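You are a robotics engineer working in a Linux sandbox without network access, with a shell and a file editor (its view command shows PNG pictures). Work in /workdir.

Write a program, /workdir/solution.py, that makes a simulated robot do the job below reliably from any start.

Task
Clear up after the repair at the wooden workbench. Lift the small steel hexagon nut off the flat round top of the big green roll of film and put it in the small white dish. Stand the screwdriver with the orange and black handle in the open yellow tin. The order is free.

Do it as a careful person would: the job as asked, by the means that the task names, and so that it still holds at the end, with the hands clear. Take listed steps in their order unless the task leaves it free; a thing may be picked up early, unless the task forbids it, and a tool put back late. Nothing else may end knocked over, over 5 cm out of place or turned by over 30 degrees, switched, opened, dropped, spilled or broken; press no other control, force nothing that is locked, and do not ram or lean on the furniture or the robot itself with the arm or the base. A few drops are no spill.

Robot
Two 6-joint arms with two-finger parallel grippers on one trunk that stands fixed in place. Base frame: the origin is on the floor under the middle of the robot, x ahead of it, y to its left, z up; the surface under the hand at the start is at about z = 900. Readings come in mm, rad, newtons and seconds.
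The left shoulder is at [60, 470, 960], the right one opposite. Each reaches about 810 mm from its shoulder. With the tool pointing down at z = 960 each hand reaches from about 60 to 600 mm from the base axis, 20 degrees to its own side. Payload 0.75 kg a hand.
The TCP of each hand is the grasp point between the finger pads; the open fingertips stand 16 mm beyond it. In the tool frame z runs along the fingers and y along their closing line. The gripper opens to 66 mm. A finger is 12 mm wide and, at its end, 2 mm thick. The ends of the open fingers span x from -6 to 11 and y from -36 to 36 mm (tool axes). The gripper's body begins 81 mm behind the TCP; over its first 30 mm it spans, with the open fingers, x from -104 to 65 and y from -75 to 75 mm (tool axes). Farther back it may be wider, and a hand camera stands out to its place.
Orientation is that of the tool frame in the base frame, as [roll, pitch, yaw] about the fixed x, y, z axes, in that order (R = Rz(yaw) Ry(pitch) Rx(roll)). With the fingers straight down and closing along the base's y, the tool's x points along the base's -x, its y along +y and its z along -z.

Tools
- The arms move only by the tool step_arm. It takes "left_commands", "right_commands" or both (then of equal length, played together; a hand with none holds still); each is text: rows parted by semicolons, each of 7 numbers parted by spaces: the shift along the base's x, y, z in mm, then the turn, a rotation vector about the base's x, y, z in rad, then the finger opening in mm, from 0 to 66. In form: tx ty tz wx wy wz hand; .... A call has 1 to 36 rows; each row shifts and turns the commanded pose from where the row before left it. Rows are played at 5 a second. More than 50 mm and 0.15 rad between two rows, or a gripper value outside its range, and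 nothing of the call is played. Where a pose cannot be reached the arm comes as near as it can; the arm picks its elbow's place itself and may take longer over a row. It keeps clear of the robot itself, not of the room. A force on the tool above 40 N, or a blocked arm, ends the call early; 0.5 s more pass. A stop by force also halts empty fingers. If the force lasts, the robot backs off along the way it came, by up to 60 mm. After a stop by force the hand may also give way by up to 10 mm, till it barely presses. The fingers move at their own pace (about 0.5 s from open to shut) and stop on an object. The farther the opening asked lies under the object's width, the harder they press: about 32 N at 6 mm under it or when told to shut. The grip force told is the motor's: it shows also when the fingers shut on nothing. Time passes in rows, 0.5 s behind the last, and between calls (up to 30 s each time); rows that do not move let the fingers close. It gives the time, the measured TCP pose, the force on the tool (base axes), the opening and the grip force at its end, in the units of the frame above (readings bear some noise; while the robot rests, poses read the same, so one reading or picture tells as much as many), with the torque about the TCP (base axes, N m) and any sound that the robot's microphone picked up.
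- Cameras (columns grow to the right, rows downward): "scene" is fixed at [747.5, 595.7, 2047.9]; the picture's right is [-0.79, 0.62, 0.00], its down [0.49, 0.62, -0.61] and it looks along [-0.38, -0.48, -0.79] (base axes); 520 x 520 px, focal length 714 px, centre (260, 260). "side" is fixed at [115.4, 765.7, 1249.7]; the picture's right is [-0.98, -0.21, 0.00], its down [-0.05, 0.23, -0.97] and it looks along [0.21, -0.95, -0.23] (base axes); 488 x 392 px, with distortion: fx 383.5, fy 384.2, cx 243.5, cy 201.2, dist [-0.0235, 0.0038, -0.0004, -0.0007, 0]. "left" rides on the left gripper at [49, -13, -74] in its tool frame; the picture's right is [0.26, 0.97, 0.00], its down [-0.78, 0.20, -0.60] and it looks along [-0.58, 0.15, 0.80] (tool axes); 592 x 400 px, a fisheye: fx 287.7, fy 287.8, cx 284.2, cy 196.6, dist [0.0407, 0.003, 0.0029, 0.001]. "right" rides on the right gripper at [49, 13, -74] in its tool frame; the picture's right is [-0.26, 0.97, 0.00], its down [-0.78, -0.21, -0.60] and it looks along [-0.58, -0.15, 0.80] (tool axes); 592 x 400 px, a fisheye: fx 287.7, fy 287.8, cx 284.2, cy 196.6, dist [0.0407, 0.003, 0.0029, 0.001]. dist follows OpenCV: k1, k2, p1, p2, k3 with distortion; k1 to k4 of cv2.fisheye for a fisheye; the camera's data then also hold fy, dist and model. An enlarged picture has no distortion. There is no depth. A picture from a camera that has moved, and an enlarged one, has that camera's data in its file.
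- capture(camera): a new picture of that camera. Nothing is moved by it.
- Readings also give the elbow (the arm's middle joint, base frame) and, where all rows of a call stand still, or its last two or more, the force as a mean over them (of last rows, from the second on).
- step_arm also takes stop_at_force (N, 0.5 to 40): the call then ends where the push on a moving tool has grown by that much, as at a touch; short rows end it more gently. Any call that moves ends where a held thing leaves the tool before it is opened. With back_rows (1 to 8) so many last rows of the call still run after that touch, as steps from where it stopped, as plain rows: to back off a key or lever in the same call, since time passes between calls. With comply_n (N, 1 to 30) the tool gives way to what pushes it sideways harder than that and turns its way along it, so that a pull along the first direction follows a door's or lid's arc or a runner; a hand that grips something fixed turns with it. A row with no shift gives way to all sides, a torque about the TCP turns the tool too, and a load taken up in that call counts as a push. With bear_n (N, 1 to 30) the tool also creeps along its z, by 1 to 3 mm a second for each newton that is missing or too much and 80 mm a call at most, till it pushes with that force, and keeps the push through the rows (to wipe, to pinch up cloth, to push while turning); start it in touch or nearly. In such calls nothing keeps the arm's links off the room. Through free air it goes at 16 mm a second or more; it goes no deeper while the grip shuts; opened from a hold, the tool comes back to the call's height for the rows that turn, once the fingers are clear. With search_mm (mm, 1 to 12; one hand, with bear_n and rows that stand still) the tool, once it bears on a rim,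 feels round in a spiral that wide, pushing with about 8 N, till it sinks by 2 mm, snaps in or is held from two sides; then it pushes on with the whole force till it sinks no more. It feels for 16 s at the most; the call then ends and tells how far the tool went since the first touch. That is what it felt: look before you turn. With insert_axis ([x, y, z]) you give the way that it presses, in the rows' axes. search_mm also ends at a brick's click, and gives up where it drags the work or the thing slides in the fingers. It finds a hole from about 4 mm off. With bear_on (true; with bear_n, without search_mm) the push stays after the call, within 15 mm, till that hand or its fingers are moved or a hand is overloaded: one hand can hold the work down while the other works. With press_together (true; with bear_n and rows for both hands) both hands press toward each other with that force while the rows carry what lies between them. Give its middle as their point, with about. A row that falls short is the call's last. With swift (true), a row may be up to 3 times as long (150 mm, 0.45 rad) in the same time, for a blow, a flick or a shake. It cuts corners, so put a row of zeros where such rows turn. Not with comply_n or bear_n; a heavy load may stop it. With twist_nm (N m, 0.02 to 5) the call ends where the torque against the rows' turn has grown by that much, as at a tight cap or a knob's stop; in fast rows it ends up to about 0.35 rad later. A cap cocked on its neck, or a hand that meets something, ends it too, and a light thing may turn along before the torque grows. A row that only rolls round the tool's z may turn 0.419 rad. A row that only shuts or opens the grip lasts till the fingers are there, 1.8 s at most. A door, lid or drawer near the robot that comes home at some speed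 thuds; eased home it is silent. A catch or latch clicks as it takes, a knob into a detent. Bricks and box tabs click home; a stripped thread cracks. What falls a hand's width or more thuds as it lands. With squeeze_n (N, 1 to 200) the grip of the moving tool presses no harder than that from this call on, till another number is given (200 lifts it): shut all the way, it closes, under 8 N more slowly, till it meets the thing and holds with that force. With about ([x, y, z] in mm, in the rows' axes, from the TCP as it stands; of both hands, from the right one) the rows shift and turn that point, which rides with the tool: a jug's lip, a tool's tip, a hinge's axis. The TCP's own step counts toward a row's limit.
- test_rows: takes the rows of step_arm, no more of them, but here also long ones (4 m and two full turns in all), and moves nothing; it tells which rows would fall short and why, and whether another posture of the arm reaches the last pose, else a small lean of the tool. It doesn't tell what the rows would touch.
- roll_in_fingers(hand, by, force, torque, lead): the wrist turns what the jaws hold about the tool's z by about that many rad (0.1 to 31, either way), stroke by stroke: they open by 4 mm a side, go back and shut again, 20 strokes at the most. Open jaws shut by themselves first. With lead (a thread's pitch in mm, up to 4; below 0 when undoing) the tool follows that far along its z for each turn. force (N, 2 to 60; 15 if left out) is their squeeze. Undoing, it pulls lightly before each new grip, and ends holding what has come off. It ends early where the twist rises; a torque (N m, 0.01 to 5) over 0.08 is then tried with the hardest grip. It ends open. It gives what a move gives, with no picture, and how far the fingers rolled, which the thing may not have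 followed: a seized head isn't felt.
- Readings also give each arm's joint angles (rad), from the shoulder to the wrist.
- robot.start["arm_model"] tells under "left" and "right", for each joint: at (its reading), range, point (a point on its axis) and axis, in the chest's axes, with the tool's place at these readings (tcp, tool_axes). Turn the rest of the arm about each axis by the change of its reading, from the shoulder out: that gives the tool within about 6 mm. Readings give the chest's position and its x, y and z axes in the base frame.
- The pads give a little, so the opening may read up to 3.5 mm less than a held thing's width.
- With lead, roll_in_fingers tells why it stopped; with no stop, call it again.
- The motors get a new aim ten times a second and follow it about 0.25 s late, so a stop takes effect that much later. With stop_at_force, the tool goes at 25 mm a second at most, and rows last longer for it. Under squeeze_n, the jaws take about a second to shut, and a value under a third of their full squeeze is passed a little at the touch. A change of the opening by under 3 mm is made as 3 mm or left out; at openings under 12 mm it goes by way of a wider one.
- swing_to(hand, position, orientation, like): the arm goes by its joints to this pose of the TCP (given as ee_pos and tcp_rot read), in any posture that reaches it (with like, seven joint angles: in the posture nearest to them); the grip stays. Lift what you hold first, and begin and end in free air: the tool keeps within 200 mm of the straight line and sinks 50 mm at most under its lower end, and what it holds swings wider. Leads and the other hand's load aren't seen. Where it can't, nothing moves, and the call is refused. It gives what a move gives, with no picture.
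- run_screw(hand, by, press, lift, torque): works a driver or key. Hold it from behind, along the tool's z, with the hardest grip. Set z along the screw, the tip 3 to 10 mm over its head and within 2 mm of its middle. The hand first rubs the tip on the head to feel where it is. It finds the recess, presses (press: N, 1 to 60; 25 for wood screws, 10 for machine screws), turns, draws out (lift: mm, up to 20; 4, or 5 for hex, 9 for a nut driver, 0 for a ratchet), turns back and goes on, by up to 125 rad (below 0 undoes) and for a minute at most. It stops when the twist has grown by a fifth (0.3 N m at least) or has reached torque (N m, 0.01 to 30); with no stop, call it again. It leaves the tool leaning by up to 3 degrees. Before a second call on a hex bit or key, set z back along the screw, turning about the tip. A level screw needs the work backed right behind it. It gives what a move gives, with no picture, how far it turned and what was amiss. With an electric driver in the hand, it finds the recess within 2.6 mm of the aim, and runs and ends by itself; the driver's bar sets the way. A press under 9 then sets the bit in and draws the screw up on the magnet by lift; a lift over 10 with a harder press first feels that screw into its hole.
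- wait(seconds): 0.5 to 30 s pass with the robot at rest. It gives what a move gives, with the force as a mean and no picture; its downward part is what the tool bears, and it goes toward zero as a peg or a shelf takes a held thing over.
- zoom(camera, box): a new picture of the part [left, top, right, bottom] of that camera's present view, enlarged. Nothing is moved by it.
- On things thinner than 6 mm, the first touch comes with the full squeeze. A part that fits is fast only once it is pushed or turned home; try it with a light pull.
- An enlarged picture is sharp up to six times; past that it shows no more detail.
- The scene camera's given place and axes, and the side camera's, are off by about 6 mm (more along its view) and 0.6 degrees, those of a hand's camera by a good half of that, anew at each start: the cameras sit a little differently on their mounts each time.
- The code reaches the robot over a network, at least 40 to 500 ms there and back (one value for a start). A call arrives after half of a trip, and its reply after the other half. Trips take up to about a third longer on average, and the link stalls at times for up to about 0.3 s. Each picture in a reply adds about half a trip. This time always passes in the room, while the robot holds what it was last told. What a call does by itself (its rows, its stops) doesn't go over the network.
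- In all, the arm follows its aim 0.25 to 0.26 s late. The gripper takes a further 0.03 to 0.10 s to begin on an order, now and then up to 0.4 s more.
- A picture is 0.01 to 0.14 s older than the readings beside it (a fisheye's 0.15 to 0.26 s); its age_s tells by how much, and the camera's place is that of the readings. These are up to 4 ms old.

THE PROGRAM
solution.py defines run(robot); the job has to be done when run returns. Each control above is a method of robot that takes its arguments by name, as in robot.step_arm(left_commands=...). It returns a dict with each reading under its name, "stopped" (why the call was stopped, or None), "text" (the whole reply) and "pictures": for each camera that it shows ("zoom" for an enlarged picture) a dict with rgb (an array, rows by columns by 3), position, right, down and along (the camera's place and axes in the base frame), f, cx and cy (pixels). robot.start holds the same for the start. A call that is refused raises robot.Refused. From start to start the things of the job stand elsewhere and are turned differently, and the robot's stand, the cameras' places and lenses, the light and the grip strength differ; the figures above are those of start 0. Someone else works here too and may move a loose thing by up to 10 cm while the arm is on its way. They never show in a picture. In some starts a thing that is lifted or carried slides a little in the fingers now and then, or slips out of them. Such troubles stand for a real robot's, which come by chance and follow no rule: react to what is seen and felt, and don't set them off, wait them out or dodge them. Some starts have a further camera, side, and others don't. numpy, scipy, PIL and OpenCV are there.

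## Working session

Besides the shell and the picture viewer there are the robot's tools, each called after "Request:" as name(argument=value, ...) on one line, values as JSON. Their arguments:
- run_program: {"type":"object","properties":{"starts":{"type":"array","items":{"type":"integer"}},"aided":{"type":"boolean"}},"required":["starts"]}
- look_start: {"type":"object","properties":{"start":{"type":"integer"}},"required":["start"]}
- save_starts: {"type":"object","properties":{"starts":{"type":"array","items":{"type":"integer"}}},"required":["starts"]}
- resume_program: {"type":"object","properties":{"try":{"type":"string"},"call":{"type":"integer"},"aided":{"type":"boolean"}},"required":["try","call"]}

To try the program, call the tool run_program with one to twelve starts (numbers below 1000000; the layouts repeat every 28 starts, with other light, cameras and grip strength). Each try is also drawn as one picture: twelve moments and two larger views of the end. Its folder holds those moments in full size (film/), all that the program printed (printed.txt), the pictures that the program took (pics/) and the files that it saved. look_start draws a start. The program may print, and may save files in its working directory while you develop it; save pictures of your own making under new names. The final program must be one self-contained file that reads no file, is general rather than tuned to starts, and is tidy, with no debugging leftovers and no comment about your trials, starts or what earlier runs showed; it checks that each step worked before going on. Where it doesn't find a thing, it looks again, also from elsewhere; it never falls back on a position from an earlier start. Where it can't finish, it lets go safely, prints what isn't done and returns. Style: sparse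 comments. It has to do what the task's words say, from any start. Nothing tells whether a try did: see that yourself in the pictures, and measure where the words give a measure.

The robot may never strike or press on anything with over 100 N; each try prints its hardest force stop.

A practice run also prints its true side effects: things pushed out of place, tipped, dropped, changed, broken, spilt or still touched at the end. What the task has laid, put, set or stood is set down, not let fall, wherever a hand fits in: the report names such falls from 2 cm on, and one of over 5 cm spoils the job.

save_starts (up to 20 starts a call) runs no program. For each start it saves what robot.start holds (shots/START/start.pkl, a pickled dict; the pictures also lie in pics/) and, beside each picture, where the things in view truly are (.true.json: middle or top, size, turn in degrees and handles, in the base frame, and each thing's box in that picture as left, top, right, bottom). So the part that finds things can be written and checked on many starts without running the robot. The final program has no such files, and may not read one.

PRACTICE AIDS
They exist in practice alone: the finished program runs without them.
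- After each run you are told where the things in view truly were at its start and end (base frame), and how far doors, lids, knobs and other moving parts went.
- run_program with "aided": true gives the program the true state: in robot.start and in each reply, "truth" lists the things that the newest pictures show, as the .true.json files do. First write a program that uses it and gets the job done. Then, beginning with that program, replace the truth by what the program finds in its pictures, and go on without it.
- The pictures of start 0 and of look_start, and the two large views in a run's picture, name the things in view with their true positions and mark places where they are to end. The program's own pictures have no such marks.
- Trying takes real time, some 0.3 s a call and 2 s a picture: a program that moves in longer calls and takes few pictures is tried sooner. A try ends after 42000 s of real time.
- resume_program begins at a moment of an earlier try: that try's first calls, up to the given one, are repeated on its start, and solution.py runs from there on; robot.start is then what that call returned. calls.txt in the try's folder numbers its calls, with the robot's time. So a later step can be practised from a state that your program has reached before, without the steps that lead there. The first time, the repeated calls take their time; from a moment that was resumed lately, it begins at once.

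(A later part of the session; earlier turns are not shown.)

```bash
cd /workdir && cat src/a_base.py src/b_vision.py
```

```text
"""Puts the nut from the film roll in the dish and stands the screwdriver in the tin.

Lengths are in mm, angles in rad. The scene camera gives a rough map; each grasp and each
setting-down is steered by the hand's own camera, by fitting the things' known shapes to edges.
"""
from collections import namedtuple
from contextlib import suppress

import cv2
import numpy as np
from scipy.spatial.transform import Rotation

BENCH = 900.0
X, Y, Z = np.eye(3)
ORIGIN = np.zeros(3)


class Trouble(Exception):
    """A step didn't work and has to be begun anew."""


# ---------------------------------------------------------------- geometry

class Pose(namedtuple("Pose", "pos rot")):
    """One pose, or an array of them."""

    def __matmul__(self, other):
        return Pose(self.pos + (self.rot @ other.pos[..., None])[..., 0], self.rot @ other.rot)

    def inverse(self):
        back = np.swapaxes(self.rot, -1, -2)
        return Pose(-(back @ self.pos[..., None])[..., 0], back)

    def place(self, points):
        pos = self.pos if points.ndim == 1 else self.pos[..., None, :]
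        return pos + points @ np.swapaxes(self.rot, -1, -2)

    def local(self, points):
        return (points - self.pos) @ self.rot

    def shifted(self, by):
        return Pose(self.pos + by, self.rot)

    def nudged(self, by):
        return Pose(self.pos + by[:3], turn(by[3:]) @ self.rot)

    def minus(self, other):
        return np.concatenate([self.pos - other.pos, turn_vector(self.rot @ np.swapaxes(other.rot, -1, -2))], -1)

    def pick(self, index):
        return Pose(self.pos[index], self.rot[index])


def norm(v):
    return np.sqrt(np.sum(v * v, -1))


def unit(v):
    return v / (norm(v)[..., None] + 1e-12)


def turn(vector):
    if vector.ndim == 1:
        return cv2.Rodrigues(vector)[0]
    return Rotation.from_rotvec(vector.reshape(-1, 3)).as_matrix().reshape(*vector.shape, 3)


def about(axis, angle):
    return turn(np.multiply.outer(angle, axis))


def turn_vector(rot):
    return Rotation.from_matrix(rot).as_rotvec()


def lever(point):
    """Takes a small shift and turn at the origin to the shift and turn that it makes at point."""
    return np.block([[np.eye(3), np.cross(np.eye(3), point).T], [np.zeros((3, 3)), np.eye(3)]])


def scatter(spread):
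    return np.diag(np.square(spread, dtype=float))


def ramp(v, zero, one):
    return np.clip((v - zero) / (one - zero), 0, 1)


def heading(angle):
    return np.stack([np.cos(angle), np.sin(angle), np.zeros_like(angle)], -1)


def bearing(v):
    return np.arctan2(v[..., 1], v[..., 0])


def round_angles(count):
    return np.arange(count) * 2 * np.pi / count


def circle(radius, z, count):
    return radius * heading(round_angles(count)) + z * Z


def combinations(*values):
    return np.stack(np.meshgrid(*values, indexing="ij"), -1).reshape(-1, len(values)).astype(float)


def block(*spans):
    return combinations(*(np.linspace(a, b, int((b - a) / 25) + 2) for a, b in spans))


# ---------------------------------------------------------------- pictures

WOOD_TINT = np.array([0.245, 0.35])


def camera_pose(picture):
    axes = np.array([picture["right"], picture["down"], picture["along"]], float).T
    return Pose(np.array(picture["position"], float), Rotation.from_matrix(axes).as_matrix())


def colour_maps(rgb):
    """A map from 0 to 1 for each kind of colour; the bench's wood sets the white balance."""
    log = np.log(rgb + 4)
    tint = np.dstack([log[..., 0] - log[..., 1], log[..., 1] - log[..., 2], log[..., 1]])
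    flat = tint[::3, ::3].reshape(-1, 3)
    woody = flat[(np.abs(flat[:, :2] - WOOD_TINT) < [0.14, 0.2]).all(1) & (flat[:, 2] > 3.8)]
    wood = np.median(woody, 0) if len(woody) > 0.02 * len(flat) else np.array([*WOOD_TINT, 4.8])
    red, yellow, light = np.moveaxis(tint - wood + [*WOOD_TINT, 0], -1, 0).astype(np.float32)
    warm = red + yellow
    grey = ramp(warm, 0.4, 0.25) * ramp(red, -0.3, -0.2) * ramp(yellow, -0.2, -0.1)
    maps = {
        "wood": ramp(warm, 0.28, 0.42) * ramp(red, 0.05, 0.13) * ramp(red, 0.42, 0.35) * ramp(yellow, 0.75, 0.6),
        "orange": ramp(red, 0.27, 0.38) * ramp(yellow, 0.22, 0.35) * ramp(yellow, 1.0, 0.8),
        "yellow": ramp(yellow - 1.5 * red, 0.15, 0.35) * ramp(yellow, 0.25, 0.4) * ramp(red, -0.1, 0),
        "film": ramp(yellow, 0.45, 0.75) * ramp(red, -0.05, -0.2),
        "pale": grey * ramp(red, 0, -0.05) * ramp(yellow, 0, 0.05) * ramp(light, -0.6, -0.3),
        "white": grey * ramp(light, -0.4, -0.1),
        "black": np.maximum(grey * ramp(light, 0.1, -0.15), ramp(warm, 0.6, 0.45) * ramp(light, -0.6, -0.9)),
        "steel": ramp(warm, 0.45, 0.25),
        "hollow": np.maximum(ramp(red, 0.15, 0.05) * ramp(light, 0.25, 0), ramp(light, -0.2, -0.5)),
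        "dark": ramp(light, 0.1, -0.6),
    }
    maps["tin"] = np.maximum(maps["yellow"], 0.6 * maps["white"])
    maps["cap"] = np.maximum(maps["orange"], 0.6 * ramp(red, 0.05, 0.15) * (1 - maps["yellow"]))
    maps["core"] = np.maximum(ramp(warm, 0.25, 0.45), ramp(light, -0.6, -0.9))
    return maps


def sample(image, pixels):
    flat = np.clip(pixels.reshape(-1, 2) - 0.5, -9, 9999).astype(np.float32)
    padded = np.resize(flat, (len(flat) // 512 + 1, 512, 2)) if len(flat) else np.zeros((1, 1, 2), np.float32)
    values = cv2.remap(image, padded, None, cv2.INTER_LINEAR, borderValue=0)
    return values.reshape(-1, *image.shape[2:])[:len(flat)].reshape(*pixels.shape[:-1], *image.shape[2:])


class View:
    """A picture, its camera's pose and the covariance of that pose's error."""

    def __init__(self, picture, pose):
        self.picture, self.pose, self.doubt = picture, pose, np.zeros((6, 6))
        self.rgb = cv2.GaussianBlur(picture["rgb"].astype(np.float32), (0, 0), 0.7)
        self.maps = colour_maps(self.rgb)
        self.free = np.ones(self.rgb.shape[:2], np.float32)
        if picture.get("model") == "fisheye":
            rows, columns = np.indices(self.free.shape)
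            self.free[np.hypot(columns - picture["cx"], rows - picture["cy"]) > 1.12 * picture["f"]] = 0

    def project(self, points):
        p = self.picture
        x, y, z = np.moveaxis(self.pose.local(points), -1, 0)
        if p.get("model") == "fisheye":
            off = np.hypot(x, y) + 1e-9
            angle = np.minimum(np.arctan2(off, z), 1.6)
            gain = angle * np.polyval([*p["dist"][::-1], 1], angle ** 2) / off
        else:
            gain = 1 / np.maximum(z, 1e-3)
            if "dist" in p:
                gain = gain * np.polyval([*p["dist"][1::-1], 1], np.minimum((x * x + y * y) * gain ** 2, 2))
        return np.stack([p["cx"] + p["f"] * gain * x, p["cy"] + p.get("fy", p["f"]) * gain * y], -1)

    def shows(self, colour, points):
        pixels = self.project(points)
        return sample(self.free, pixels) * (sample(self.maps[colour], pixels) if colour else 1)

    def hide(self, points):
        hull = cv2.convexHull(np.clip(self.project(points), -5000, 5000).astype(np.int32))
        cv2.fillConvexPoly(self.free, hull, 0)
        cv2.polylines(self.free, [hull], True, 0, 5)


# ---------------------------------------------------------------- shapes
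# A shape has patches (colour, points, least share) for the search, and for the fit an outline:
# pieces of (colour, points, tangents, directions into that colour) as seen from an eye.

def straight_edge(colour, a, b, inside, count):
    points = np.linspace(a, b, count + 2)[1:-1]
    return colour, points, np.tile(unit(b - a), (count, 1)), unit(inside - points)


def ring_edge(colour, radius, z, eye, outward=0, upward=0, facing=0, count=48):
    out = circle(1, 0, count)
    points = out * radius + z * Z
    keep = facing * np.sum(out * (eye - points), 1) >= 0
    return colour, points[keep], np.cross(Z, out)[keep], (outward * out + upward * Z)[keep]


def limb_edge(colour, profile, heights, eye):
    radius = np.interp(heights, *profile)
    slope = np.interp(heights + 0.5, *profile) - np.interp(heights - 0.5, *profile)
    cos = (radius + slope * (eye[2] - heights)) / max(norm(eye[:2]), 1e-6)
    keep = np.abs(cos) < 1
    angle = np.arccos(cos[keep])
    out = heading(bearing(eye) + np.r_[angle, -angle])
    radius, slope, heights = (np.tile(v[keep], 2)[:, None] for v in (radius, slope, heights))
    points, normals = out * radius + heights * Z, unit(out - slope * Z)
    return colour, points, unit(np.cross(normals, points - eye)), -normals


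def hull_edge(cloud, eye, count):
    """Points evenly along the outline of a convex body, their tangents and the directions into it."""
    ahead = unit(cloud.mean(0) - eye)
    across = np.linalg.svd(ahead[None])[2][1:]
    flat = (cloud - eye) @ across.T / ((cloud - eye) @ ahead)[:, None]
    hull = cv2.convexHull(flat.astype(np.float32), returnPoints=False)[:, 0]
    hull = np.r_[hull, hull[0]]
    run = np.r_[0, np.cumsum(norm(np.diff(flat[hull], axis=0)))]
    points = np.stack([np.interp(np.arange(count) / count * run[-1], run, axis) for axis in cloud[hull].T], 1)
    return points, unit(np.roll(points, -1, 0) - np.roll(points, 1, 0)), unit(cloud.mean(0) - points)


class Upright:
    """A round thing that stands on its origin."""
    rests = np.eye(3)[None]
    level = BENCH
    spread = [12, 12, 0, 0, 0, 0]
    hollow, rough = True, 0.5

    def fallen(self, pose):
        return Pose(np.r_[pose.pos[:2], BENCH], np.eye(3))

    def gripped(self, pose):
        return pose

    def hidden(self, points, eye):
        rise = np.clip((self.height - 0.5 - points[..., 2]) / (eye[..., 2] - points[..., 2]), 0, 1)
        way = (eye - points)[..., :2]
        along = np.clip(-np.sum(points[..., :2] * way, -1) / (np.sum(way * way, -1) + 1e-9), 0, rise)
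        return (norm(points[..., :2] + along[..., None] * way) < self.radius - 3) & (rise > 0)

    def gap(self, points):
        out, up = norm(points[..., :2]) - self.radius, points[..., 2] - self.height
        if self.hollow:
            out = np.abs(out + 1.5) - 1.5
        return np.hypot(np.maximum(out, 0), np.maximum(up, 0)) + np.minimum(np.maximum(out, up), 0)


class Roll(Upright):
    name = "film roll"
    size, radius, height, core, hollow = 130.0, 100.0, 130.0, 42.5, False
    patches = [("core", circle(28, 130, 8), 0.7),
               ("pale", np.vstack([circle(58, 130, 16), circle(85, 130, 20)]), 0.7),
               ("film", np.vstack([circle(100, z, 24) for z in (45, 90)]), 0.0)]

    def outline(self, eye):
        return [ring_edge("pale", self.radius - 0.5, self.height, eye, outward=-1, count=72),
                ring_edge("pale", self.core, self.height, eye, outward=1),
                ring_edge("film", self.radius, 0, eye, upward=1, facing=1),
                limb_edge("film", ([0, 130], [100, 100]), np.linspace(15, 115, 8), eye)]


class Dish(Upright):
    name = "dish"
    size, radius, height, floor = 40.0, 39.3, 30.0, 4.0
    patches = [("white", np.vstack([circle(12, 30, 4), circle(30, 30, 12)]), 0.7),
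               ("wood", circle(54, 0, 24), 0.35)]

    def outline(self, eye):
        return [ring_edge("white", self.radius, self.height, eye, outward=-1, facing=-1),
                ring_edge("white", 36.5, 1, eye, outward=-1, facing=1),
                limb_edge("white", ([0, 30], [37.5, 39.3]), np.linspace(8, 26, 3), eye)]


class Tin(Upright):
    name = "tin"
    size, radius, height, floor, mouth = 40.0, 41.0, 105.0, 3.0, 39.5
    patches = [("hollow", np.vstack([circle(12, 105, 4), circle(29, 105, 12)]), 0.55),
               ("wood", circle(58, 0, 24), 0.3),
               ("tin", np.vstack([circle(41, z, 24) for z in (25, 50, 72)]), 0.0)]

    def outline(self, eye):
        return [ring_edge("dark", self.mouth, self.height, eye, outward=-1),
                ring_edge("tin", self.radius, 88, eye, upward=-1, facing=1, count=32),
                ring_edge("tin", self.radius, 4, eye, upward=1, facing=1, count=32),
                limb_edge("tin", ([0, 105], [41, 41]), np.linspace(12, 80, 8), eye)]


class Driver:
    """The screwdriver; its z runs from its middle to its tip, and its x points down where it lies."""
    name = "screwdriver"
    size, half, height, rough = 25.0, 102.0, 16.0, 0.9
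    rests = about(Z, round_angles(48)) @ about(Y, np.pi / 2)
    level = BENCH + 15.5
    spread = [12, 12, 0.7, 0.015, 0.015, 0.2]
    profile = ([-102, -100, -96, -92, -50, -35, -24, -16, -7, -1, 1, 98, 102],
               [0, 9, 14.5, 16.3, 16.2, 14.6, 12.6, 12.3, 13.3, 11.5, 3, 3, 0])
    handle = np.vstack([circle(radius, z, 36) for z, radius in zip(*profile) if z < -20])
    neck = np.vstack([circle(radius, z, 36) for z, radius in zip(*profile) if -30 < z < 2])
    patches = [("black", combinations([0], [-6, 6], [-72, -60, -48, -36]), 0.4),
               ("cap", combinations([0], [-8, 0, 8], [-97, -92]), 0.2),
               ("cap", combinations([0], [-5, 5], [-16, -8]), 0.2),
               ("wood", combinations([12], [-32, 32], [-80, -55, -30, 30, 60]), 0.0),
               ("steel", np.linspace(20 * Z, 95 * Z, 8), 0.0)]

    def fallen(self, pose):
        return Pose(np.r_[pose.pos[:2], self.level], about(Z, bearing(pose.rot[:, 2])) @ self.rests[0])

    def gripped(self, pose):
        """Closing pads turn it into their plane."""
        axis, place = unit(pose.rot[:, 2] * [1, 0, 1]), pose.inverse().pos[2]
        return Pose(pose.place(place * Z) * [1, 0, 1] - place * axis, turn(np.cross(pose.rot[:, 2], axis)) @ pose.rot)

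    def hidden(self, points, eye):
        way, bands = eye - points, [-84, -24, 1]
        surface = points[..., 2] + 15 * way[..., 2] / (norm(way[..., :2]) + 1e-9)
        return np.digitize(surface, bands) != np.digitize(points[..., 2], bands)

    def gap(self, points):
        z = points[..., 2]
        return np.hypot(norm(points[..., :2]), np.maximum(np.abs(z) - 95, 0)) - np.where(z < 5, 17, 4)

    def outline(self, eye):
        handle, neck = hull_edge(self.handle, eye, 64), hull_edge(self.neck, eye, 28)
        z = handle[0][:, 2]
        pieces = [("orange", *(part[z < -86] for part in handle)),
                  ("black", *(part[(z > -82) & (z < -27)] for part in handle)),
                  ("orange", *(part[neck[0][:, 2] > -22] for part in neck)),
                  ring_edge("orange", 16.2, -84, eye, upward=-1, facing=1, count=16),
                  ring_edge("orange", 12.6, -24, eye, upward=1, facing=1, count=16),
                  limb_edge("steel", self.profile, np.arange(8., 85, 8), eye),
                  limb_edge("black", self.profile, np.r_[90., 95, 100], eye)]
        seen = []
        for colour, points, tangents, inward in pieces:
            ray = points[:, None] + unit(eye - points)[:, None] * np.arange(4, 150, 4)[:, None]
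            keep = (norm(ray[..., :2]) > np.interp(ray[..., 2], *self.profile) - 0.5).all(1)
            seen.append((colour, points[keep], tangents[keep], inward[keep]))
        return seen


class Handle(Driver):
    """What shows of the screwdriver when it stands in the tin."""
    spread = [5, 5, 2, 0.04, 0.04, 0.04]
    patches = Driver.patches[:2]

    def outline(self, eye):
        return super().outline(eye)[:5]


class Nut(Upright):
    """It lies on its origin, with a corner toward its x."""
    name = "nut"
    size, radius, height, bore, rough = 20.0, 9.24, 8.0, 4.25, 0.2
    spread = [2, 2, 0.3, 0, 0, 0.1]

    def gripped(self, pose):
        return pose.shifted(-pose.place(self.height / 2 * Z)[1] * Y)

    def face(self, eye, count=4):
        top = circle(self.radius, self.height, 6)
        return [ring_edge(None, self.bore, self.height, eye, outward=1, count=3 * count),
                *(straight_edge(None, top[k - 1], top[k], ORIGIN, count) for k in range(6))]

    def outline(self, eye):
        foot = circle(self.radius, 0, 6)
        near = [k for k in range(6) if unit(foot[k - 1] + foot[k]) @ unit(eye - foot[k]) > 0.2]
        return self.face(eye) + [straight_edge(None, foot[k - 1], foot[k], ORIGIN, 3) for k in near]


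class Fingers:
    """The two fingers, in the tool frame."""
    spread, rough = [4, 4, 4, 0.004, 0.004, 0.004], 0.15
    corners = np.array([[-21.5, 5, -40], [-1.4, -0.6, 16], [8.1, -0.6, 16], [8.1, 2.05, 16], [17.3, 21.1, -29]])

    def __init__(self, opening):
        self.opening = opening

    def outline(self, eye):
        pieces = []
        for sign in (-1, 1):
            a, b, c, d, e = (self.corners + self.opening / 2 * Y) * [1, sign, 1]
            inside = (a + d + e) / 3
            pieces += [straight_edge("black", a, b, inside, 16), straight_edge("black", b, c, inside, 6),
                       straight_edge("black", d, e, inside, 14)]
        return pieces

    def sections(self):
        """The four corners of each finger at some distances from its end."""
        back = np.array([0, 8, 16, 26, 36, 45, 56, 76, 97])
        xs = np.interp(back, [0, 56], [-1.4, -22]), np.interp(back, [0, 45, 52, 97], [8.1, 17.3, 26, 21])
        ys = np.interp(back, [0, 56], [-0.6, 5]), np.interp(back, [0, 56], [2.05, 26.5])
        finger = np.stack([np.stack([x, y + self.opening / 2, 16 - back], -1) for x in xs for y in ys], 1)
        return np.stack([finger, finger * [1, -1, 1]])


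ROLL, DISH, TIN, DRIVER, HANDLE, NUT = Roll(), Dish(), Tin(), Driver(), Handle(), Nut()


# ---------------------------------------------------------------- finding

# weight and pull: curvature and slope of the picture's likelihood at pose.
# seen: the share of the outline in view; support: the share of that which lies on edges.
Fit = namedtuple("Fit", "start pose weight pull support seen")


def sureness(found):
    return found.support * np.sqrt(found.seen)


def edge_gaps(view, pieces, pixels, normals, width):
    """How far the picture's edges lie from these outline pixels, which were found and which are in view."""
    offsets = np.arange(-int(2 * width) - 4, int(2 * width) + 5) / 2
    lines = pixels[:, None] + offsets[:, None] * normals[:, None]
    rgb, free = sample(view.rgb, lines), sample(view.free, lines) > 0.99
    edge = norm(rgb[:, 5:-3] - rgb[:, 3:-5]) * (free[:, :-8] & free[:, 8:])
    ends = np.cumsum([0] + [len(piece[1]) for piece in pieces])
    for piece, a, b in zip(pieces, ends, ends[1:]):
        if piece[0]:
            inside = sample(view.maps[piece[0]], lines[a:b])
            edge[a:b] *= ramp(inside[:, :-8] - inside[:, 8:], 0.1, 0.4)
    offsets = offsets[4:-4]
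    pick = np.argmax(edge * np.exp(-0.5 * (offsets / width) ** 2), 1)
    around = edge * (np.abs(offsets - offsets[pick][:, None]) <= 1)
    shown = free[:, free.shape[1] // 2]
    return around @ offsets / (around.sum(1) + 1e-9), shown & (edge.max(1) > 3), shown


def fit(view, shape, start, spread=None, reach=10.0):
    """Draws the shape's outline onto the picture's edges; its pose may stray from start by about spread."""
    doubt = scatter(shape.spread if spread is None else spread) + lever(start.pos) @ view.doubt @ lever(start.pos).T
    stiffness = np.linalg.inv(doubt + 1e-10 * np.eye(6))
    scale = view.picture["f"] / norm(start.pos - view.pose.pos)
    noise = np.hypot(0.5, shape.rough * scale)
    state = np.zeros(6)
    for width in np.geomspace(max(reach * scale, 3 * noise), 2 * noise, 7):
        at = start.nudged(state)
        pieces = shape.outline(at.local(view.pose.pos))
        points, tangents, inward = (np.vstack([piece[k] for piece in pieces]) for k in (1, 2, 3))
        pixels = view.project(at.place(points))
        normals = unit(view.project(at.place(points + 0.1 * tangents)) - pixels)[:, ::-1] * [1, -1]
        normals *= np.sign(np.sum(normals * (pixels - view.project(at.place(points + 0.1 * inward))), 1))[:, None]
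        gap, good, shown = edge_gaps(view, pieces, pixels, normals, width)
        if good.sum() < 8:
            return Fit(start, start, None, None, 0.0, shown.sum() / max(len(shown), 1))
        nudged = np.array([view.project(at.nudged(step).place(points)) for step in 1e-4 * np.eye(6)])
        slopes = np.sum((nudged - pixels) * normals, 2).T / 1e-4
        change = np.zeros(6)
        for tolerance in np.array([1, 0.6, 0.4, 0.4]) * width:
            trust = good / (1 + ((gap - slopes @ change) / tolerance) ** 2) ** 2 * min(1, 40 / good.sum()) / noise ** 2
            weight = slopes.T @ (slopes * trust[:, None])
            change = np.linalg.solve(weight + stiffness, slopes.T @ (trust * gap) - stiffness @ state)
        state += change
    support = np.sum(good & (np.abs(gap - slopes @ change) < 1.5 * noise)) / shown.sum()
    return Fit(start, start.nudged(state), weight, stiffness @ state, support, shown.mean())


def colour_match(view, shape, poses, patches):
    """How well the patches' colours show with the shape at each of these poses."""
    score = np.ones(len(poses.pos))
    for colour, points, least in patches:
        live = np.flatnonzero(score)
        at = poses.pick(live)
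        pixels = view.project(at.place(points))
        shown = sample(view.free, pixels) * ~shape.hidden(points[None], at.inverse().place(view.pose.pos)[:, None])
        share = (np.sum(sample(view.maps[colour], pixels) * shown, 1) + 0.25) / (shown.sum(1) + 0.5)
        score[live] *= (share + 0.3) / 1.3 * (share >= least)
    return score


def search(view, shape, poses, spread=None):
    """The best fit that can be reached from one of these poses, or None."""
    score = colour_match(view, shape, poses, shape.patches)
    best, merit = None, 0
    for _ in range(4):
        if not score.any():
            break
        pose = poses.pick(np.argmax(score))
        score[(norm(poses.pos - pose.pos) < 20) & (norm(poses.rot[..., 2] - pose.rot[:, 2]) < 0.25)] = 0
        found = fit(view, shape, pose, spread)
        match = colour_match(view, shape, found.pose.pick(None), shape.patches)[0]
        if found.support * match > merit:
            best, merit = found, found.support * match
    return best


def resting_poses(view, shape, near, reach):
    """Poses on the bench at which the shape's first patch would fall on its colour."""
    line = np.arange(-reach, reach + 1, 5.0 if reach < 200 else 7.0)
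    spots = combinations(near[0] + line, near[1] + line, [shape.level])
    colour, points, _ = shape.patches[0]
    middles = shape.rests @ points.mean(0)
    spots = spots[(spots[:, 0] > 180) & (view.shows(colour, spots + middles[0, 2] * Z) > 0.5)]
    places = (spots[:, None] - middles * [1, 1, 0]).reshape(-1, 3)
    return Pose(places, np.tile(shape.rests, (len(spots), 1, 1)))


def match_nut(view, near, reach, ground, possible=None):
    """Looks for the nut's hexagon and bore within reach of near, with the ground's colour round it."""
    step = 0.5
    line = np.arange(-reach - 16, reach + 16 + step / 2, step)
    spots = combinations(near[0] + line, near[1] + line, [near[2]]).reshape(len(line), len(line), 3)
    pixels = view.project(spots + NUT.height * Z)
    flat = np.log(sample(view.rgb, pixels) + 20)
    dx, dy = np.gradient(cv2.GaussianBlur(flat, (0, 0), 0.8), step, axis=(0, 1))
    power = np.sum(dx * dx + dy * dy, 2) + 0.04 ** 2
    free = cv2.erode(sample(view.free, pixels), np.ones((5, 5)))
    fields = [(f.sum(2) / power * free).astype(np.float32) for f in (dx * dx - dy * dy, 2 * dx * dy)]
    points, tangents = (np.vstack([piece[k] for piece in NUT.face(Z, 12)]) for k in (1, 2))
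    ring = (np.abs(np.hypot(*np.indices((65, 65)) - 32) - 28) < 4).astype(np.float32)
    shown, right = (cv2.filter2D(view.shows(colour, spots), -1, ring) for colour in (None, ground))
    allowed = (right > 0.5 * shown) & (norm(spots - near) < reach) & (possible(spots) if possible else True)
    best, merit = None, 0
    for rot in about(Z, round_angles(8) / 6):
        cells = tuple(np.round((points @ rot.T)[:, :2] / step + 20).astype(int).T)
        score = 0
        for field, wave in zip(fields, (np.cos, np.sin)):
            stencil = np.zeros((41, 41), np.float32)
            np.add.at(stencil, cells, -wave(2 * bearing(tangents @ rot.T)) / len(points))
            score = score + cv2.filter2D(field, -1, stencil, borderType=cv2.BORDER_CONSTANT) * allowed
        if score.max() > merit:
            best, merit = Pose(spots.reshape(-1, 3)[np.argmax(score)], rot), score.max()
    return best, merit
```

```bash
cd /workdir && cat src/c_arm.py src/d_map.py
```

```text
# ---------------------------------------------------------------- arms

UPPER_ARM, FOREARM, HAND, CRANK = 305.94, 300.0, 199.7, np.arctan2(60, 300)
LOWEST = np.array([-1.7, -1.3, 0.42, -3.02, 0.2, -3.02])
HIGHEST = np.array([1.7, 1.2, 3.0, 3.02, 2.18, 3.02])
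SPARE = np.array([0, 0, 0.15, 0, 0.1, 0])
PARKED = np.array([0, -0.34, 1.58, 0, 1.9, 0])
SAG = np.array([0, 0.007, 0.008, 0, 0.002, 0])
PLAY = np.array([0, 0.028, 0, 0, 0, 0])
WIDE = 66.0
BODY = np.vstack([block((-23, 23), (-75, 75), (-97, -73)), block((-34, 32), (-33, 33), (-170, -73)),
                  block((-107, -60), (-23, 23), (-132, -88))])
LENS = block((-5, 16), (-12, 12), (-18, 2))
LINK_RADIUS = 40.0

# pose: in the tool frame. seen: whether the last look confirmed it. source: the plan by which it was taken.
Load = namedtuple("Load", "shape pose width seen source")


class Arm:
    """One arm. Poses given to it are true ones: offsets is how far its joints stand from their readings."""

    def __init__(self, robot, side):
        self.robot, self.side = robot, side
        self.shoulder = np.array([60, 470 if side == "left" else -470, 960.0])
        self.read(robot.start)
        self.aim, self.rising, self.in_step = self.joints, 0.0, False
        self.opening, self.load, self.refuge = WIDE, None, None
        self.offsets, self.looked_from = np.zeros(6), self.joints
        self.mount, self.mount_support = self.tool.inverse() @ camera_pose(robot.start["pictures"][side]), 0.5

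    def read(self, reply):
        self.reply = reply
        rot = Rotation.from_euler("xyz", reply[self.side + "_tcp_rot"]).as_matrix()
        self.joints = self.solve(Pose(np.array(reply[self.side + "_ee_pos"], float), rot))
        self.width = reply[self.side + "_gripper_width"]

    @property
    def tool(self):
        return self.pose_at(self.joints)

    @property
    def camera(self):
        return self.tool @ self.mount

    def pose_at(self, q):
        return self.chain(q + self.offsets)[2]

    def joints_for(self, pose):
        return self.solve(pose) - self.offsets

    def chain(self, q):
        waist = about(Z, q[..., 0])
        elbow = self.shoulder + UPPER_ARM * (waist @ about(Y, q[..., 1] + CRANK))[..., 2]
        fore = waist @ about(Y, q[..., 1] + q[..., 2])
        wrist = elbow + FOREARM * fore[..., 2]
        rot = fore @ about(Z, q[..., 3]) @ about(Y, q[..., 4]) @ about(Z, q[..., 5])
        return elbow, wrist, Pose(wrist + HAND * rot[..., 2], rot)

    def solve(self, pose):
        wrist = pose.pos - HAND * pose.rot[..., 2] - self.shoulder
        bend = np.arccos(np.clip((norm(wrist) ** 2 - UPPER_ARM ** 2 - FOREARM ** 2) / (2 * UPPER_ARM * FOREARM), -1, 0.985))
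        lean = np.arctan2(norm(wrist[..., :2]), wrist[..., 2]) \
            - np.arctan2(FOREARM * np.sin(bend), UPPER_ARM + FOREARM * np.cos(bend))
        m = about(Y, -lean - bend) @ about(Z, -bearing(wrist)) @ pose.rot
        return np.stack([bearing(wrist), lean - CRANK, bend + CRANK, np.arctan2(m[..., 1, 2], m[..., 0, 2]),
                         np.arccos(np.clip(m[..., 2, 2], -1, 1)), np.arctan2(m[..., 2, 1], -m[..., 2, 0])], -1)

    def hand(self, opening):
        return np.vstack([Fingers(opening).sections().reshape(-1, 3), BODY, self.mount.pos + LENS])

    def parts(self, q, opening):
        """Points of the arm in these postures, their radii and the clearance that each should have."""
        elbow, wrist, tool = self.chain(q + self.offsets)
        hand = self.hand(opening)
        links = [a + share * (b - a) for a, b in ((elbow, self.shoulder), (wrist, elbow)) for share in (0, 0.2, 0.4, 0.6)]
        points = np.concatenate([tool.place(hand), np.stack(links, 1)], 1)
        wanted = np.minimum(1 + 0.28 * (16 - hand[:, 2]), 25)
        return points, np.r_[np.zeros(len(hand)), np.full(8, LINK_RADIUS)], np.r_[wanted, np.full(8, 25)]

    def send(self, rows):
        for first in range(0, len(rows), 36):
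            text = ";".join(" ".join(f"{v:.5f}" for v in (*row, self.opening)) for row in rows[first:first + 36])
            reply = self.robot.step_arm(**{self.side + "_commands": text})
            self.read(reply)
            if reply["stopped"]:
                self.aim, self.rising, self.in_step = self.joints, 0.0, False
                raise Trouble(f"the {self.side} arm was stopped: {reply['stopped']}")

    def get_in_step(self):
        """Makes the pose at which the arm stands its commanded one, since rows count from that."""
        position, orientation, like = (list(self.reply[self.side + name]) for name in ("_ee_pos", "_tcp_rot", "_joint angles"))
        self.in_step = True
        with suppress(self.robot.Refused):
            self.read(self.robot.swing_to(hand=self.side, position=position, orientation=orientation, like=like))
            self.aim, self.rising = self.joints, 0.0

    def rows(self, aims):
        return self.chain(aims[1:])[2].minus(self.chain(aims[:-1])[2])

    def steer(self, aims, pace):
        rows = self.rows(aims)
        effort = np.max([norm(rows[:, :3]) / pace, norm(rows[:, 3:]) / 0.1, np.abs(np.diff(aims, axis=0)).max(1) / 0.08], 0)
        done = np.r_[0, np.cumsum(effort + 1e-9)]
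        marks = np.linspace(0, done[-1], int(done[-1]) + 2)
        self.aim = aims[-1]
        self.send([*self.rows(np.stack([np.interp(marks, done, joint) for joint in aims.T], 1)), np.zeros(6)])

    def follow(self, path, pace):
        """Leads the joints along path. Friction holds the shoulder back wherever it turns round."""
        rising = [self.rising]
        for change in np.diff(path[:, 1]):
            rising.append(np.clip(rising[-1] - change / 0.02, 0, 1))
        lags = SAG + np.outer(rising, PLAY)
        fading = ramp(np.r_[0, np.cumsum(norm(np.diff(path, axis=0)))], 1.0, 0.3)
        self.rising = rising[-1]
        self.steer(path - lags - np.outer(fading, path[0] - self.aim - lags[0]), pace)

    def move(self, goal, within=np.inf, pace=12.0):
        """Goes straight to goal, takes up what the soft joints have left and tells whether it got there."""
        start, share = self.tool, np.linspace(0, 1, 40)[:, None]
        line = Pose(start.pos + share * (goal.pos - start.pos), turn(share * turn_vector(goal.rot @ start.rot.T)) @ start.rot)
        path = self.joints_for(line)
        path = np.clip(path, np.minimum(LOWEST - SPARE, path[0]), np.maximum(HIGHEST, path[0]))
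        if norm(self.pose_at(path).pos - line.pos).max() > 15 or np.abs(np.diff(path, axis=0)).max() > 0.3:
            raise Trouble(f"the {self.side} arm can't go straight there")
        self.follow(path, pace)
        lag = self.joints - self.aim
        for nudges_left in (4, 3, 2, 1, 0):
            if norm(self.tool.pos - goal.pos) < within:
                return True
            eased = self.joints - lag
            self.steer(np.stack([self.aim, self.aim + path[-1] - self.joints if nudges_left else eased]), pace)
        return False

    def grip(self, opening):
        self.opening = opening
        self.send(np.zeros((2, 6)))

    def look(self):
        """A view from the hand's camera; the empty fingers show where exactly that camera sits."""
        view = View(self.robot.capture(camera=self.side)["pictures"][self.side], self.mount)
        fingers = Fingers(self.width)
        if self.width > 50 and not self.load and self.mount_support < 0.95:
            found = fit(view, fingers, Pose(ORIGIN, np.eye(3)), reach=9)
            if found.support > self.mount_support:
                view.pose = self.mount = found.pose.inverse() @ self.mount
                self.mount_support = found.support
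        for finger in fingers.sections():
            for k in range(len(finger) - 1):
                view.hide(finger[k:k + 2].reshape(-1, 3))
        return view

    def hide_in(self, view):
        elbow, wrist, tool = self.chain(self.joints + self.offsets)
        ball = LINK_RADIUS * np.vstack([np.eye(3), -np.eye(3)])
        view.hide(tool.place(self.hand(self.width)))
        for a, b in ((self.shoulder, elbow), (elbow, wrist), (wrist, tool.place(-120 * Z))):
            view.hide(np.vstack([a + ball, b + ball]))

    def slopes(self, q):
        return self.pose_at(q + 1e-5 * np.eye(6)).minus(self.pose_at(q)).T / 1e-5

    def error_slopes(self):
        return lever(-self.tool.pos) @ self.slopes(self.joints)

    def first_doubt(self):
        """The offsets turn the hand by some degrees but shift it little."""
        shifts = self.slopes(np.array([0, 0.3, 1.0, 0, 1.8, 0]))[:3] / 7
        return np.linalg.inv(np.eye(6) / 0.08 ** 2 + shifts.T @ shifts)

    def new_doubt(self):
        moved, self.looked_from = min(norm(self.joints - self.looked_from), 1), self.joints
        return scatter([1, 1, 1, 1.5, 1.5, 1.5]) * (0.001 + 0.003 * moved) ** 2

    def correct(self, change):
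        self.offsets = self.offsets + change


class SceneCamera:
    load = None

    def __init__(self, robot):
        self.robot, self.camera = robot, camera_pose(robot.start["pictures"]["scene"])

    def look(self):
        return View(self.robot.capture(camera="scene")["pictures"]["scene"], self.camera)

    def error_slopes(self):
        return lever(-self.camera.pos)

    def first_doubt(self):
        return scatter([8, 8, 15, 0.012, 0.012, 0.012])

    def new_doubt(self):
        return scatter([0.5, 0.5, 0.5, 0, 0, 0])

    def correct(self, change):
        self.camera = self.camera.nudged(change)
# ---------------------------------------------------------------- the map

THINGS = ROLL, TIN, DISH, DRIVER
CELLS = combinations(np.arange(150, 850, 10), np.arange(-550, 550, 10), [BENCH]).reshape(70, 110, 3)


class Map:
    """Where things stand: a Kalman filter over their poses and the errors of the three cameras' poses."""

    def __init__(self, robot):
        self.robot = robot
        self.arms, self.scene = (Arm(robot, "left"), Arm(robot, "right")), SceneCamera(robot)
        self.eyes = (*self.arms, self.scene)
        self.slots = {key: slice(6 * k, 6 * k + 6) for k, key in enumerate((*self.eyes, *THINGS, NUT))}
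        self.doubt = np.zeros((6 * len(self.slots), 6 * len(self.slots)))
        self.at, self.placed, self.views = {}, {}, {}
        self.wood = np.zeros(CELLS.shape[:2])
        for eye in self.eyes:
            self.loosen(eye, eye.first_doubt())

    def loosen(self, key, doubt):
        self.doubt[self.slots[key], self.slots[key]] += doubt

    def put(self, shape, pose):
        self.at[shape] = pose
        self.placed.pop(shape, None)
        self.doubt[self.slots[shape]] = self.doubt[:, self.slots[shape]] = 0
        self.loosen(shape, scatter([50, 50, *shape.spread[2:]]))

    def refresh(self, eye):
        view, slopes = self.views[eye], eye.error_slopes()
        view.pose, view.doubt = eye.camera, slopes @ self.doubt[self.slots[eye], self.slots[eye]] @ slopes.T

    def observe(self, eye, shape, found, may_have_moved=True):
        slopes = np.zeros((6, len(self.doubt)))
        slopes[:, self.slots[shape]] = np.eye(6)
        slopes[:, self.slots[eye]] = -lever(found.pose.pos) @ eye.error_slopes()
        sight = found.pose.pos - eye.camera.pos
        floor = scatter([0.002 * norm(sight)] * 3 + [1.5 / shape.size] * 3)
        floor[:3, :3] += np.outer(sight, sight) * (0.4 / shape.size) ** 2

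        def softness():
            return np.linalg.inv(np.eye(6) + found.weight @ (slopes @ self.doubt @ slopes.T + floor))

        if shape in self.at:
            self.loosen(shape, scatter([0.7, 0.7, 0, 0, 0, 0.02]))
            miss = found.pose.minus(self.at[shape])
        if shape not in self.at or miss @ softness() @ found.weight @ miss > 20:
            if not may_have_moved:
                return
            self.put(shape, found.start)
        gain = self.doubt @ slopes.T @ softness()
        relative, total = eye.camera.inverse() @ found.pose, np.zeros(len(self.doubt))
        for _ in range(3):
            miss = (eye.camera @ relative).minus(self.at[shape]) + slopes @ total
            change = gain @ (found.weight @ miss + found.pull) - total
            total += change
            for other in self.eyes:
                other.correct(change[self.slots[other]])
            self.at = {thing: pose.nudged(change[self.slots[thing]]) for thing, pose in self.at.items()}
        self.doubt -= gain @ found.weight @ slopes @ self.doubt
        self.doubt = (self.doubt + self.doubt.T) / 2
        self.refresh(eye)

    def held(self, shape):
        return any(arm.load and arm.load.shape is shape for arm in self.arms)

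    def locate(self, view, shape, wanted):
        """Fits the thing where it was; if it should show there and doesn't, looks round about."""
        known = self.at.get(shape)
        found = known and fit(view, shape, known)
        if not found or found.support < 0.75 and (wanted or found.seen > 0.5):
            near, reach = (known.pos, 160) if known and not wanted else ((500, 0), 480)
            other = search(view, shape, resting_poses(view, shape, near, reach))
            if other and sureness(other) > 0.62 and (not found or other.support > found.support + 0.05):
                return other
        return found if found and found.support > (0.4 if wanted else 0.6) and found.seen > 0.15 else None

    def hidden_from(self, eye, shape):
        return fit(self.views[eye], shape, self.at[shape]).seen < 0.2

    def hold_in_view(self, arm, view):
        """Measures how the screwdriver lies in the fingers and leaves it out of the view."""
        spread = [5, 2, 5, 0.1, 0.2, 0.1]
        found = fit(view, DRIVER, arm.load.pose, spread, reach=8)
        if found.support < 0.6:
            x, z, swing = combinations(np.arange(-45, 46, 5), np.arange(-20, 21, 5), np.radians(np.arange(-50, 51, 5))).T
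            slid = Pose(np.outer(x, X) + np.outer(z, Z), about(Y, swing)) @ arm.load.pose
            found = max(found, search(view, DRIVER, slid, spread) or found, key=lambda f: f.support)
        seen = found.support > 0.3
        arm.load = arm.load._replace(pose=found.pose if seen else arm.load.pose, seen=seen)
        for a, b, radius in ((-104, -30, 17), (-30, 2, 15), (0, 102, 4)):
            view.hide(arm.load.pose.place(np.vstack([circle(radius, z, 12) for z in (a, b)])))

    def sight(self, eye, target=None):
        """Takes a picture, brings the map up to date and tells whether the target was seen."""
        self.views[eye] = view = eye.look()
        if eye.load and eye.load.shape is DRIVER:
            self.hold_in_view(eye, view)
        self.loosen(eye, eye.new_doubt())
        self.refresh(eye)
        for arm in self.arms if eye is self.scene else ():
            arm.hide_in(view)
        found = None
        for shape in sorted(THINGS, key=lambda thing: thing is target):
            if not self.held(shape) and (shape is target or shape not in self.placed):
                found = self.locate(view, shape, shape is target)
                if found:
                    self.observe(eye, shape, found, shape is target or sureness(found) > 0.62)
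        self.note_wood(view)
        return target in THINGS and bool(found) and not self.held(target)

    def note_wood(self, view):
        """Each picture votes on where the bench is bare; the nearer, the more it counts."""
        eye = view.pose.pos
        inner, outer = (CELLS[:, :, None] + circle(radius, 0, 12) for radius in (7, 18))
        clear = (unit(eye - CELLS)[..., 2] > 0.5) & (view.shows(None, outer).min(2) > 0.99)
        for shape in {ROLL, TIN, DISH} & set(self.at):
            clear &= ~shape.hidden(self.at[shape].local(outer), self.at[shape].local(eye)).any(2)
        votes = np.where(view.shows("wood", inner).min(2) > 0.5, 1, -3)
        self.wood += clear * votes * (view.picture["f"] / norm(eye - CELLS)) ** 2

    def bare(self, points):
        """Whether plain wood has been seen at these places, and nothing stands there now."""
        cells = np.clip(np.round((points - CELLS[0, 0])[..., :2] / 10).astype(int), 0, np.array(self.wood.shape) - 1)
        return (self.wood[cells[..., 0], cells[..., 1]] > 0) & (self.gap(points * [1, 1, 0] + (BENCH + 15) * Z) > 8)

    def sight_nut(self, arm, near, reach, ground=None, possible=None):
        view = self.views[arm]
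        pose, merit = match_nut(view, near, reach, ground, possible)
        if merit < (0.5 if ground == "wood" else 0.4):
            return False
        if NUT in self.at and norm(self.at[NUT].pos - pose.pos) > 15:
            del self.at[NUT]
        if NUT in self.at:
            sixths = np.round(self.at[NUT].minus(pose)[5] / (np.pi / 3))
            pose = Pose(pose.pos, about(Z, sixths * np.pi / 3) @ pose.rot)
        found = fit(view, NUT, pose, reach=1.5)
        if found.support > 0.5:
            self.observe(arm, NUT, found)
        return found.support > 0.5

    def gap(self, points, ignored=None):
        things = {**self.at, **self.placed}
        gaps = [shape.gap(pose.local(points)) for shape, pose in things.items() if shape not in (NUT, ignored)]
        return np.min([points[..., 2] - BENCH, *gaps], 0)
```

```bash
cd /workdir && cat src/e_bench.py
```

```text
# ---------------------------------------------------------------- the bench

SPOTS = combinations([400, 600], [-280, -80, 120, 300], [BENCH])

Plan = namedtuple("Plan", "cost arm goal way opening")
NO_PLAN = Plan(np.inf, None, None, None, None)


def cheapest(plans):
    return min(plans, key=lambda plan: plan.cost, default=NO_PLAN)


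def downward(azimuth, pitch):
    return about(Z, azimuth) @ about(Y, np.pi - pitch)


class Bench(Map):
    """The moving and the looking that go by the map."""
    active = None

    def room(self, arm, q, opening):
        """The least share that any part of the arm has of the clearance that it should have."""
        points, radii, wanted = arm.parts(q, opening)
        return np.min((self.gap(points) - radii) / wanted, 1)

    def choose(self, arm, goals, ways, cost, opening, also=()):
        """The best of these goals, each to be come at from its way off."""
        stations = [arm.joints_for(goals.shifted(by)) for by in (0, ways / 4, ways, ways / 2, *also)]
        margins = np.min([np.minimum(q - LOWEST, HIGHEST - q) for q in stations], 0)
        torn = np.ptp(stations, axis=0).max(1) > 1.5
        cost = cost + np.sum(ramp(margins, 0.45, 0) ** 2 * [1, 1, 4, 2, 1.5, 2], 1) + 0.15 * norm(stations[2] - arm.joints)
        cost[(margins.min(1) < 0.05) | torn] = np.inf
        best = NO_PLAN
        for some in np.array_split(np.argsort(cost), len(cost) // 60 + 1):
            if not len(some) or cost[some[0]] >= best.cost:
                break
            room = np.min([self.room(arm, q[some], opening) for q in stations], 0)
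            total = np.where(room < 0.25, np.inf, cost[some] + 5 * ramp(room, 1, 0) + 20 * ramp(room, 0.5, 0))
            k = some[np.argmin(total)]
            best = cheapest([best, Plan(total.min(), arm, goals.pick(k), ways[k], opening)])
        return best

    def swing(self, arm, q):
        """Goes to that posture by the joints, in as low an arc as clears everything."""
        if np.any(q < LOWEST) or np.any(q > HIGHEST):
            raise Trouble(f"the {arm.side} arm doesn't reach there")
        if not arm.in_step:
            arm.get_in_step()
        share = np.linspace(0, 1, 60)
        direct = arm.joints + np.outer(share, q - arm.joints)
        run = np.r_[0, np.cumsum(norm(np.diff(arm.pose_at(direct).pos, axis=0)))]
        best, most = None, -np.inf
        for arc in (0, 0.06, 0.12, 0.2, 0.3, 0.45, 0.6):
            path = direct - arc * np.outer(np.sin(np.pi * share) ** 0.6, np.eye(6)[1])
            points, radii, _ = arm.parts(path, max(arm.width, arm.opening))
            gap = np.min(self.gap(points) - radii, 1)
            if arm.load and arm.load.shape is DRIVER:
                axis = (arm.pose_at(path) @ arm.load.pose).place(np.linspace(-100 * Z, 100 * Z, 9))
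                gap = np.minimum(gap, self.gap(axis).min(1) - 10)
            needed = np.minimum(40, np.minimum(gap[0] + 0.3 * run, gap[-1] + 0.3 * (run[-1] - run)) - 8)
            if np.min(gap - needed) > most:
                best, most = path, np.min(gap - needed)
            if most >= 0:
                break
        if most < -20:
            raise Trouble(f"the {arm.side} arm has no free way")
        arm.follow(best, 22.0 if arm.load else 32.0)

    def withdraw(self, arm):
        if arm.refuge:
            refuge, arm.refuge = arm.refuge, None
            arm.move(refuge, pace=15.0)

    def park(self, arm):
        self.withdraw(arm)
        if norm(arm.joints - PARKED) > 0.15:
            self.swing(arm, PARKED)

    def travel(self, arm, goal):
        for other in self.arms:
            if other is not arm:
                self.park(other)
        self.withdraw(arm)
        self.active = arm
        self.swing(arm, arm.joints_for(goal))

    def overlook(self, spot, arms):
        azimuth, pitch, back = combinations(round_angles(24), np.radians(np.arange(-45, 50, 7.5)), [120, 170, 220]).T
        rot = downward(azimuth, pitch)
        goals = Pose(spot + 20 * rot[..., 0] - back[:, None] * rot[..., 2], rot)
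        slant = 1 - unit((goals @ arms[0].mount).pos - spot)[:, 2]
        cost = np.where(goals.pos[:, 2] < BENCH + 185, np.inf, 6 * slant + np.abs(back - 170) / 100)
        return cheapest(self.choose(arm, goals, -10 * rot[..., 2], cost + 0.5 * (arm is not self.active), WIDE) for arm in arms)

    def find(self, shape, shows=None, near=None):
        """Looks from above where the thing was last known, and from there on all over the bench."""
        arms = [arm for arm in self.arms if arm.load] or self.arms
        self.sight(self.scene, shape)
        near = self.top(shape) if shape in self.at else near
        spots = list(SPOTS) if near is None else [near, *sorted(SPOTS, key=lambda spot: norm(spot - near))]
        for _ in range(len(spots) + 2):
            spot = spots.pop(0) if spots else SPOTS[0]
            plan = self.overlook(spot, arms)
            if np.isinf(plan.cost):
                continue
            self.travel(plan.arm, plan.goal)
            if self.sight(plan.arm, shape) or shows and shows(plan.arm):
                if norm((self.top(shape) - spot)[:2]) < 110:
                    return
                spots.insert(0, self.top(shape))
        raise Trouble(f"the {shape.name} isn't to be seen")

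    def top(self, shape):
        return self.at[shape].pos + shape.height * Z

    def track(self, arm, shape):
        before = self.at[shape]
        self.sight(self.scene)
        seen = self.sight(arm, shape) or shape is NUT and self.sight_nut(arm, self.at[NUT].pos, 15)
        if arm.load and not arm.load.seen:
            raise Trouble(f"the {arm.load.shape.name} doesn't show in the fingers")
        if not seen and not (arm.load and self.hidden_from(arm, shape)):
            raise Trouble(f"the {shape.name} isn't where it was")
        change = self.at[shape].minus(before)
        if norm(change[:3]) > 30 or norm(change[3:]) > 0.55:
            raise Trouble(f"the {shape.name} has been moved")

    def close_in(self, shape, plan, stages, within):
        """Comes to the plan's goal by stages, looking at the thing again before each."""
        arm, grip = plan.arm, self.at[shape].inverse() @ plan.goal
        self.travel(arm, plan.goal.shifted(plan.way))
        arrived = True
        for stage in stages:
            self.track(arm, shape)
            goal = self.at[shape] @ grip
            if self.room(arm, arm.joints_for(goal.pick(None)), arm.width)[0] < 0.1:
                raise Trouble(f"there is no longer room at the {shape.name}")
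            arm.refuge = goal.shifted(plan.way)
            if stage == 0 and norm(goal.pos - arm.tool.pos) < (1.5 * within if arrived else 6):
                return
            arrived = arm.move(goal.shifted(stage * plan.way), within * (1 + 10 * stage))
```

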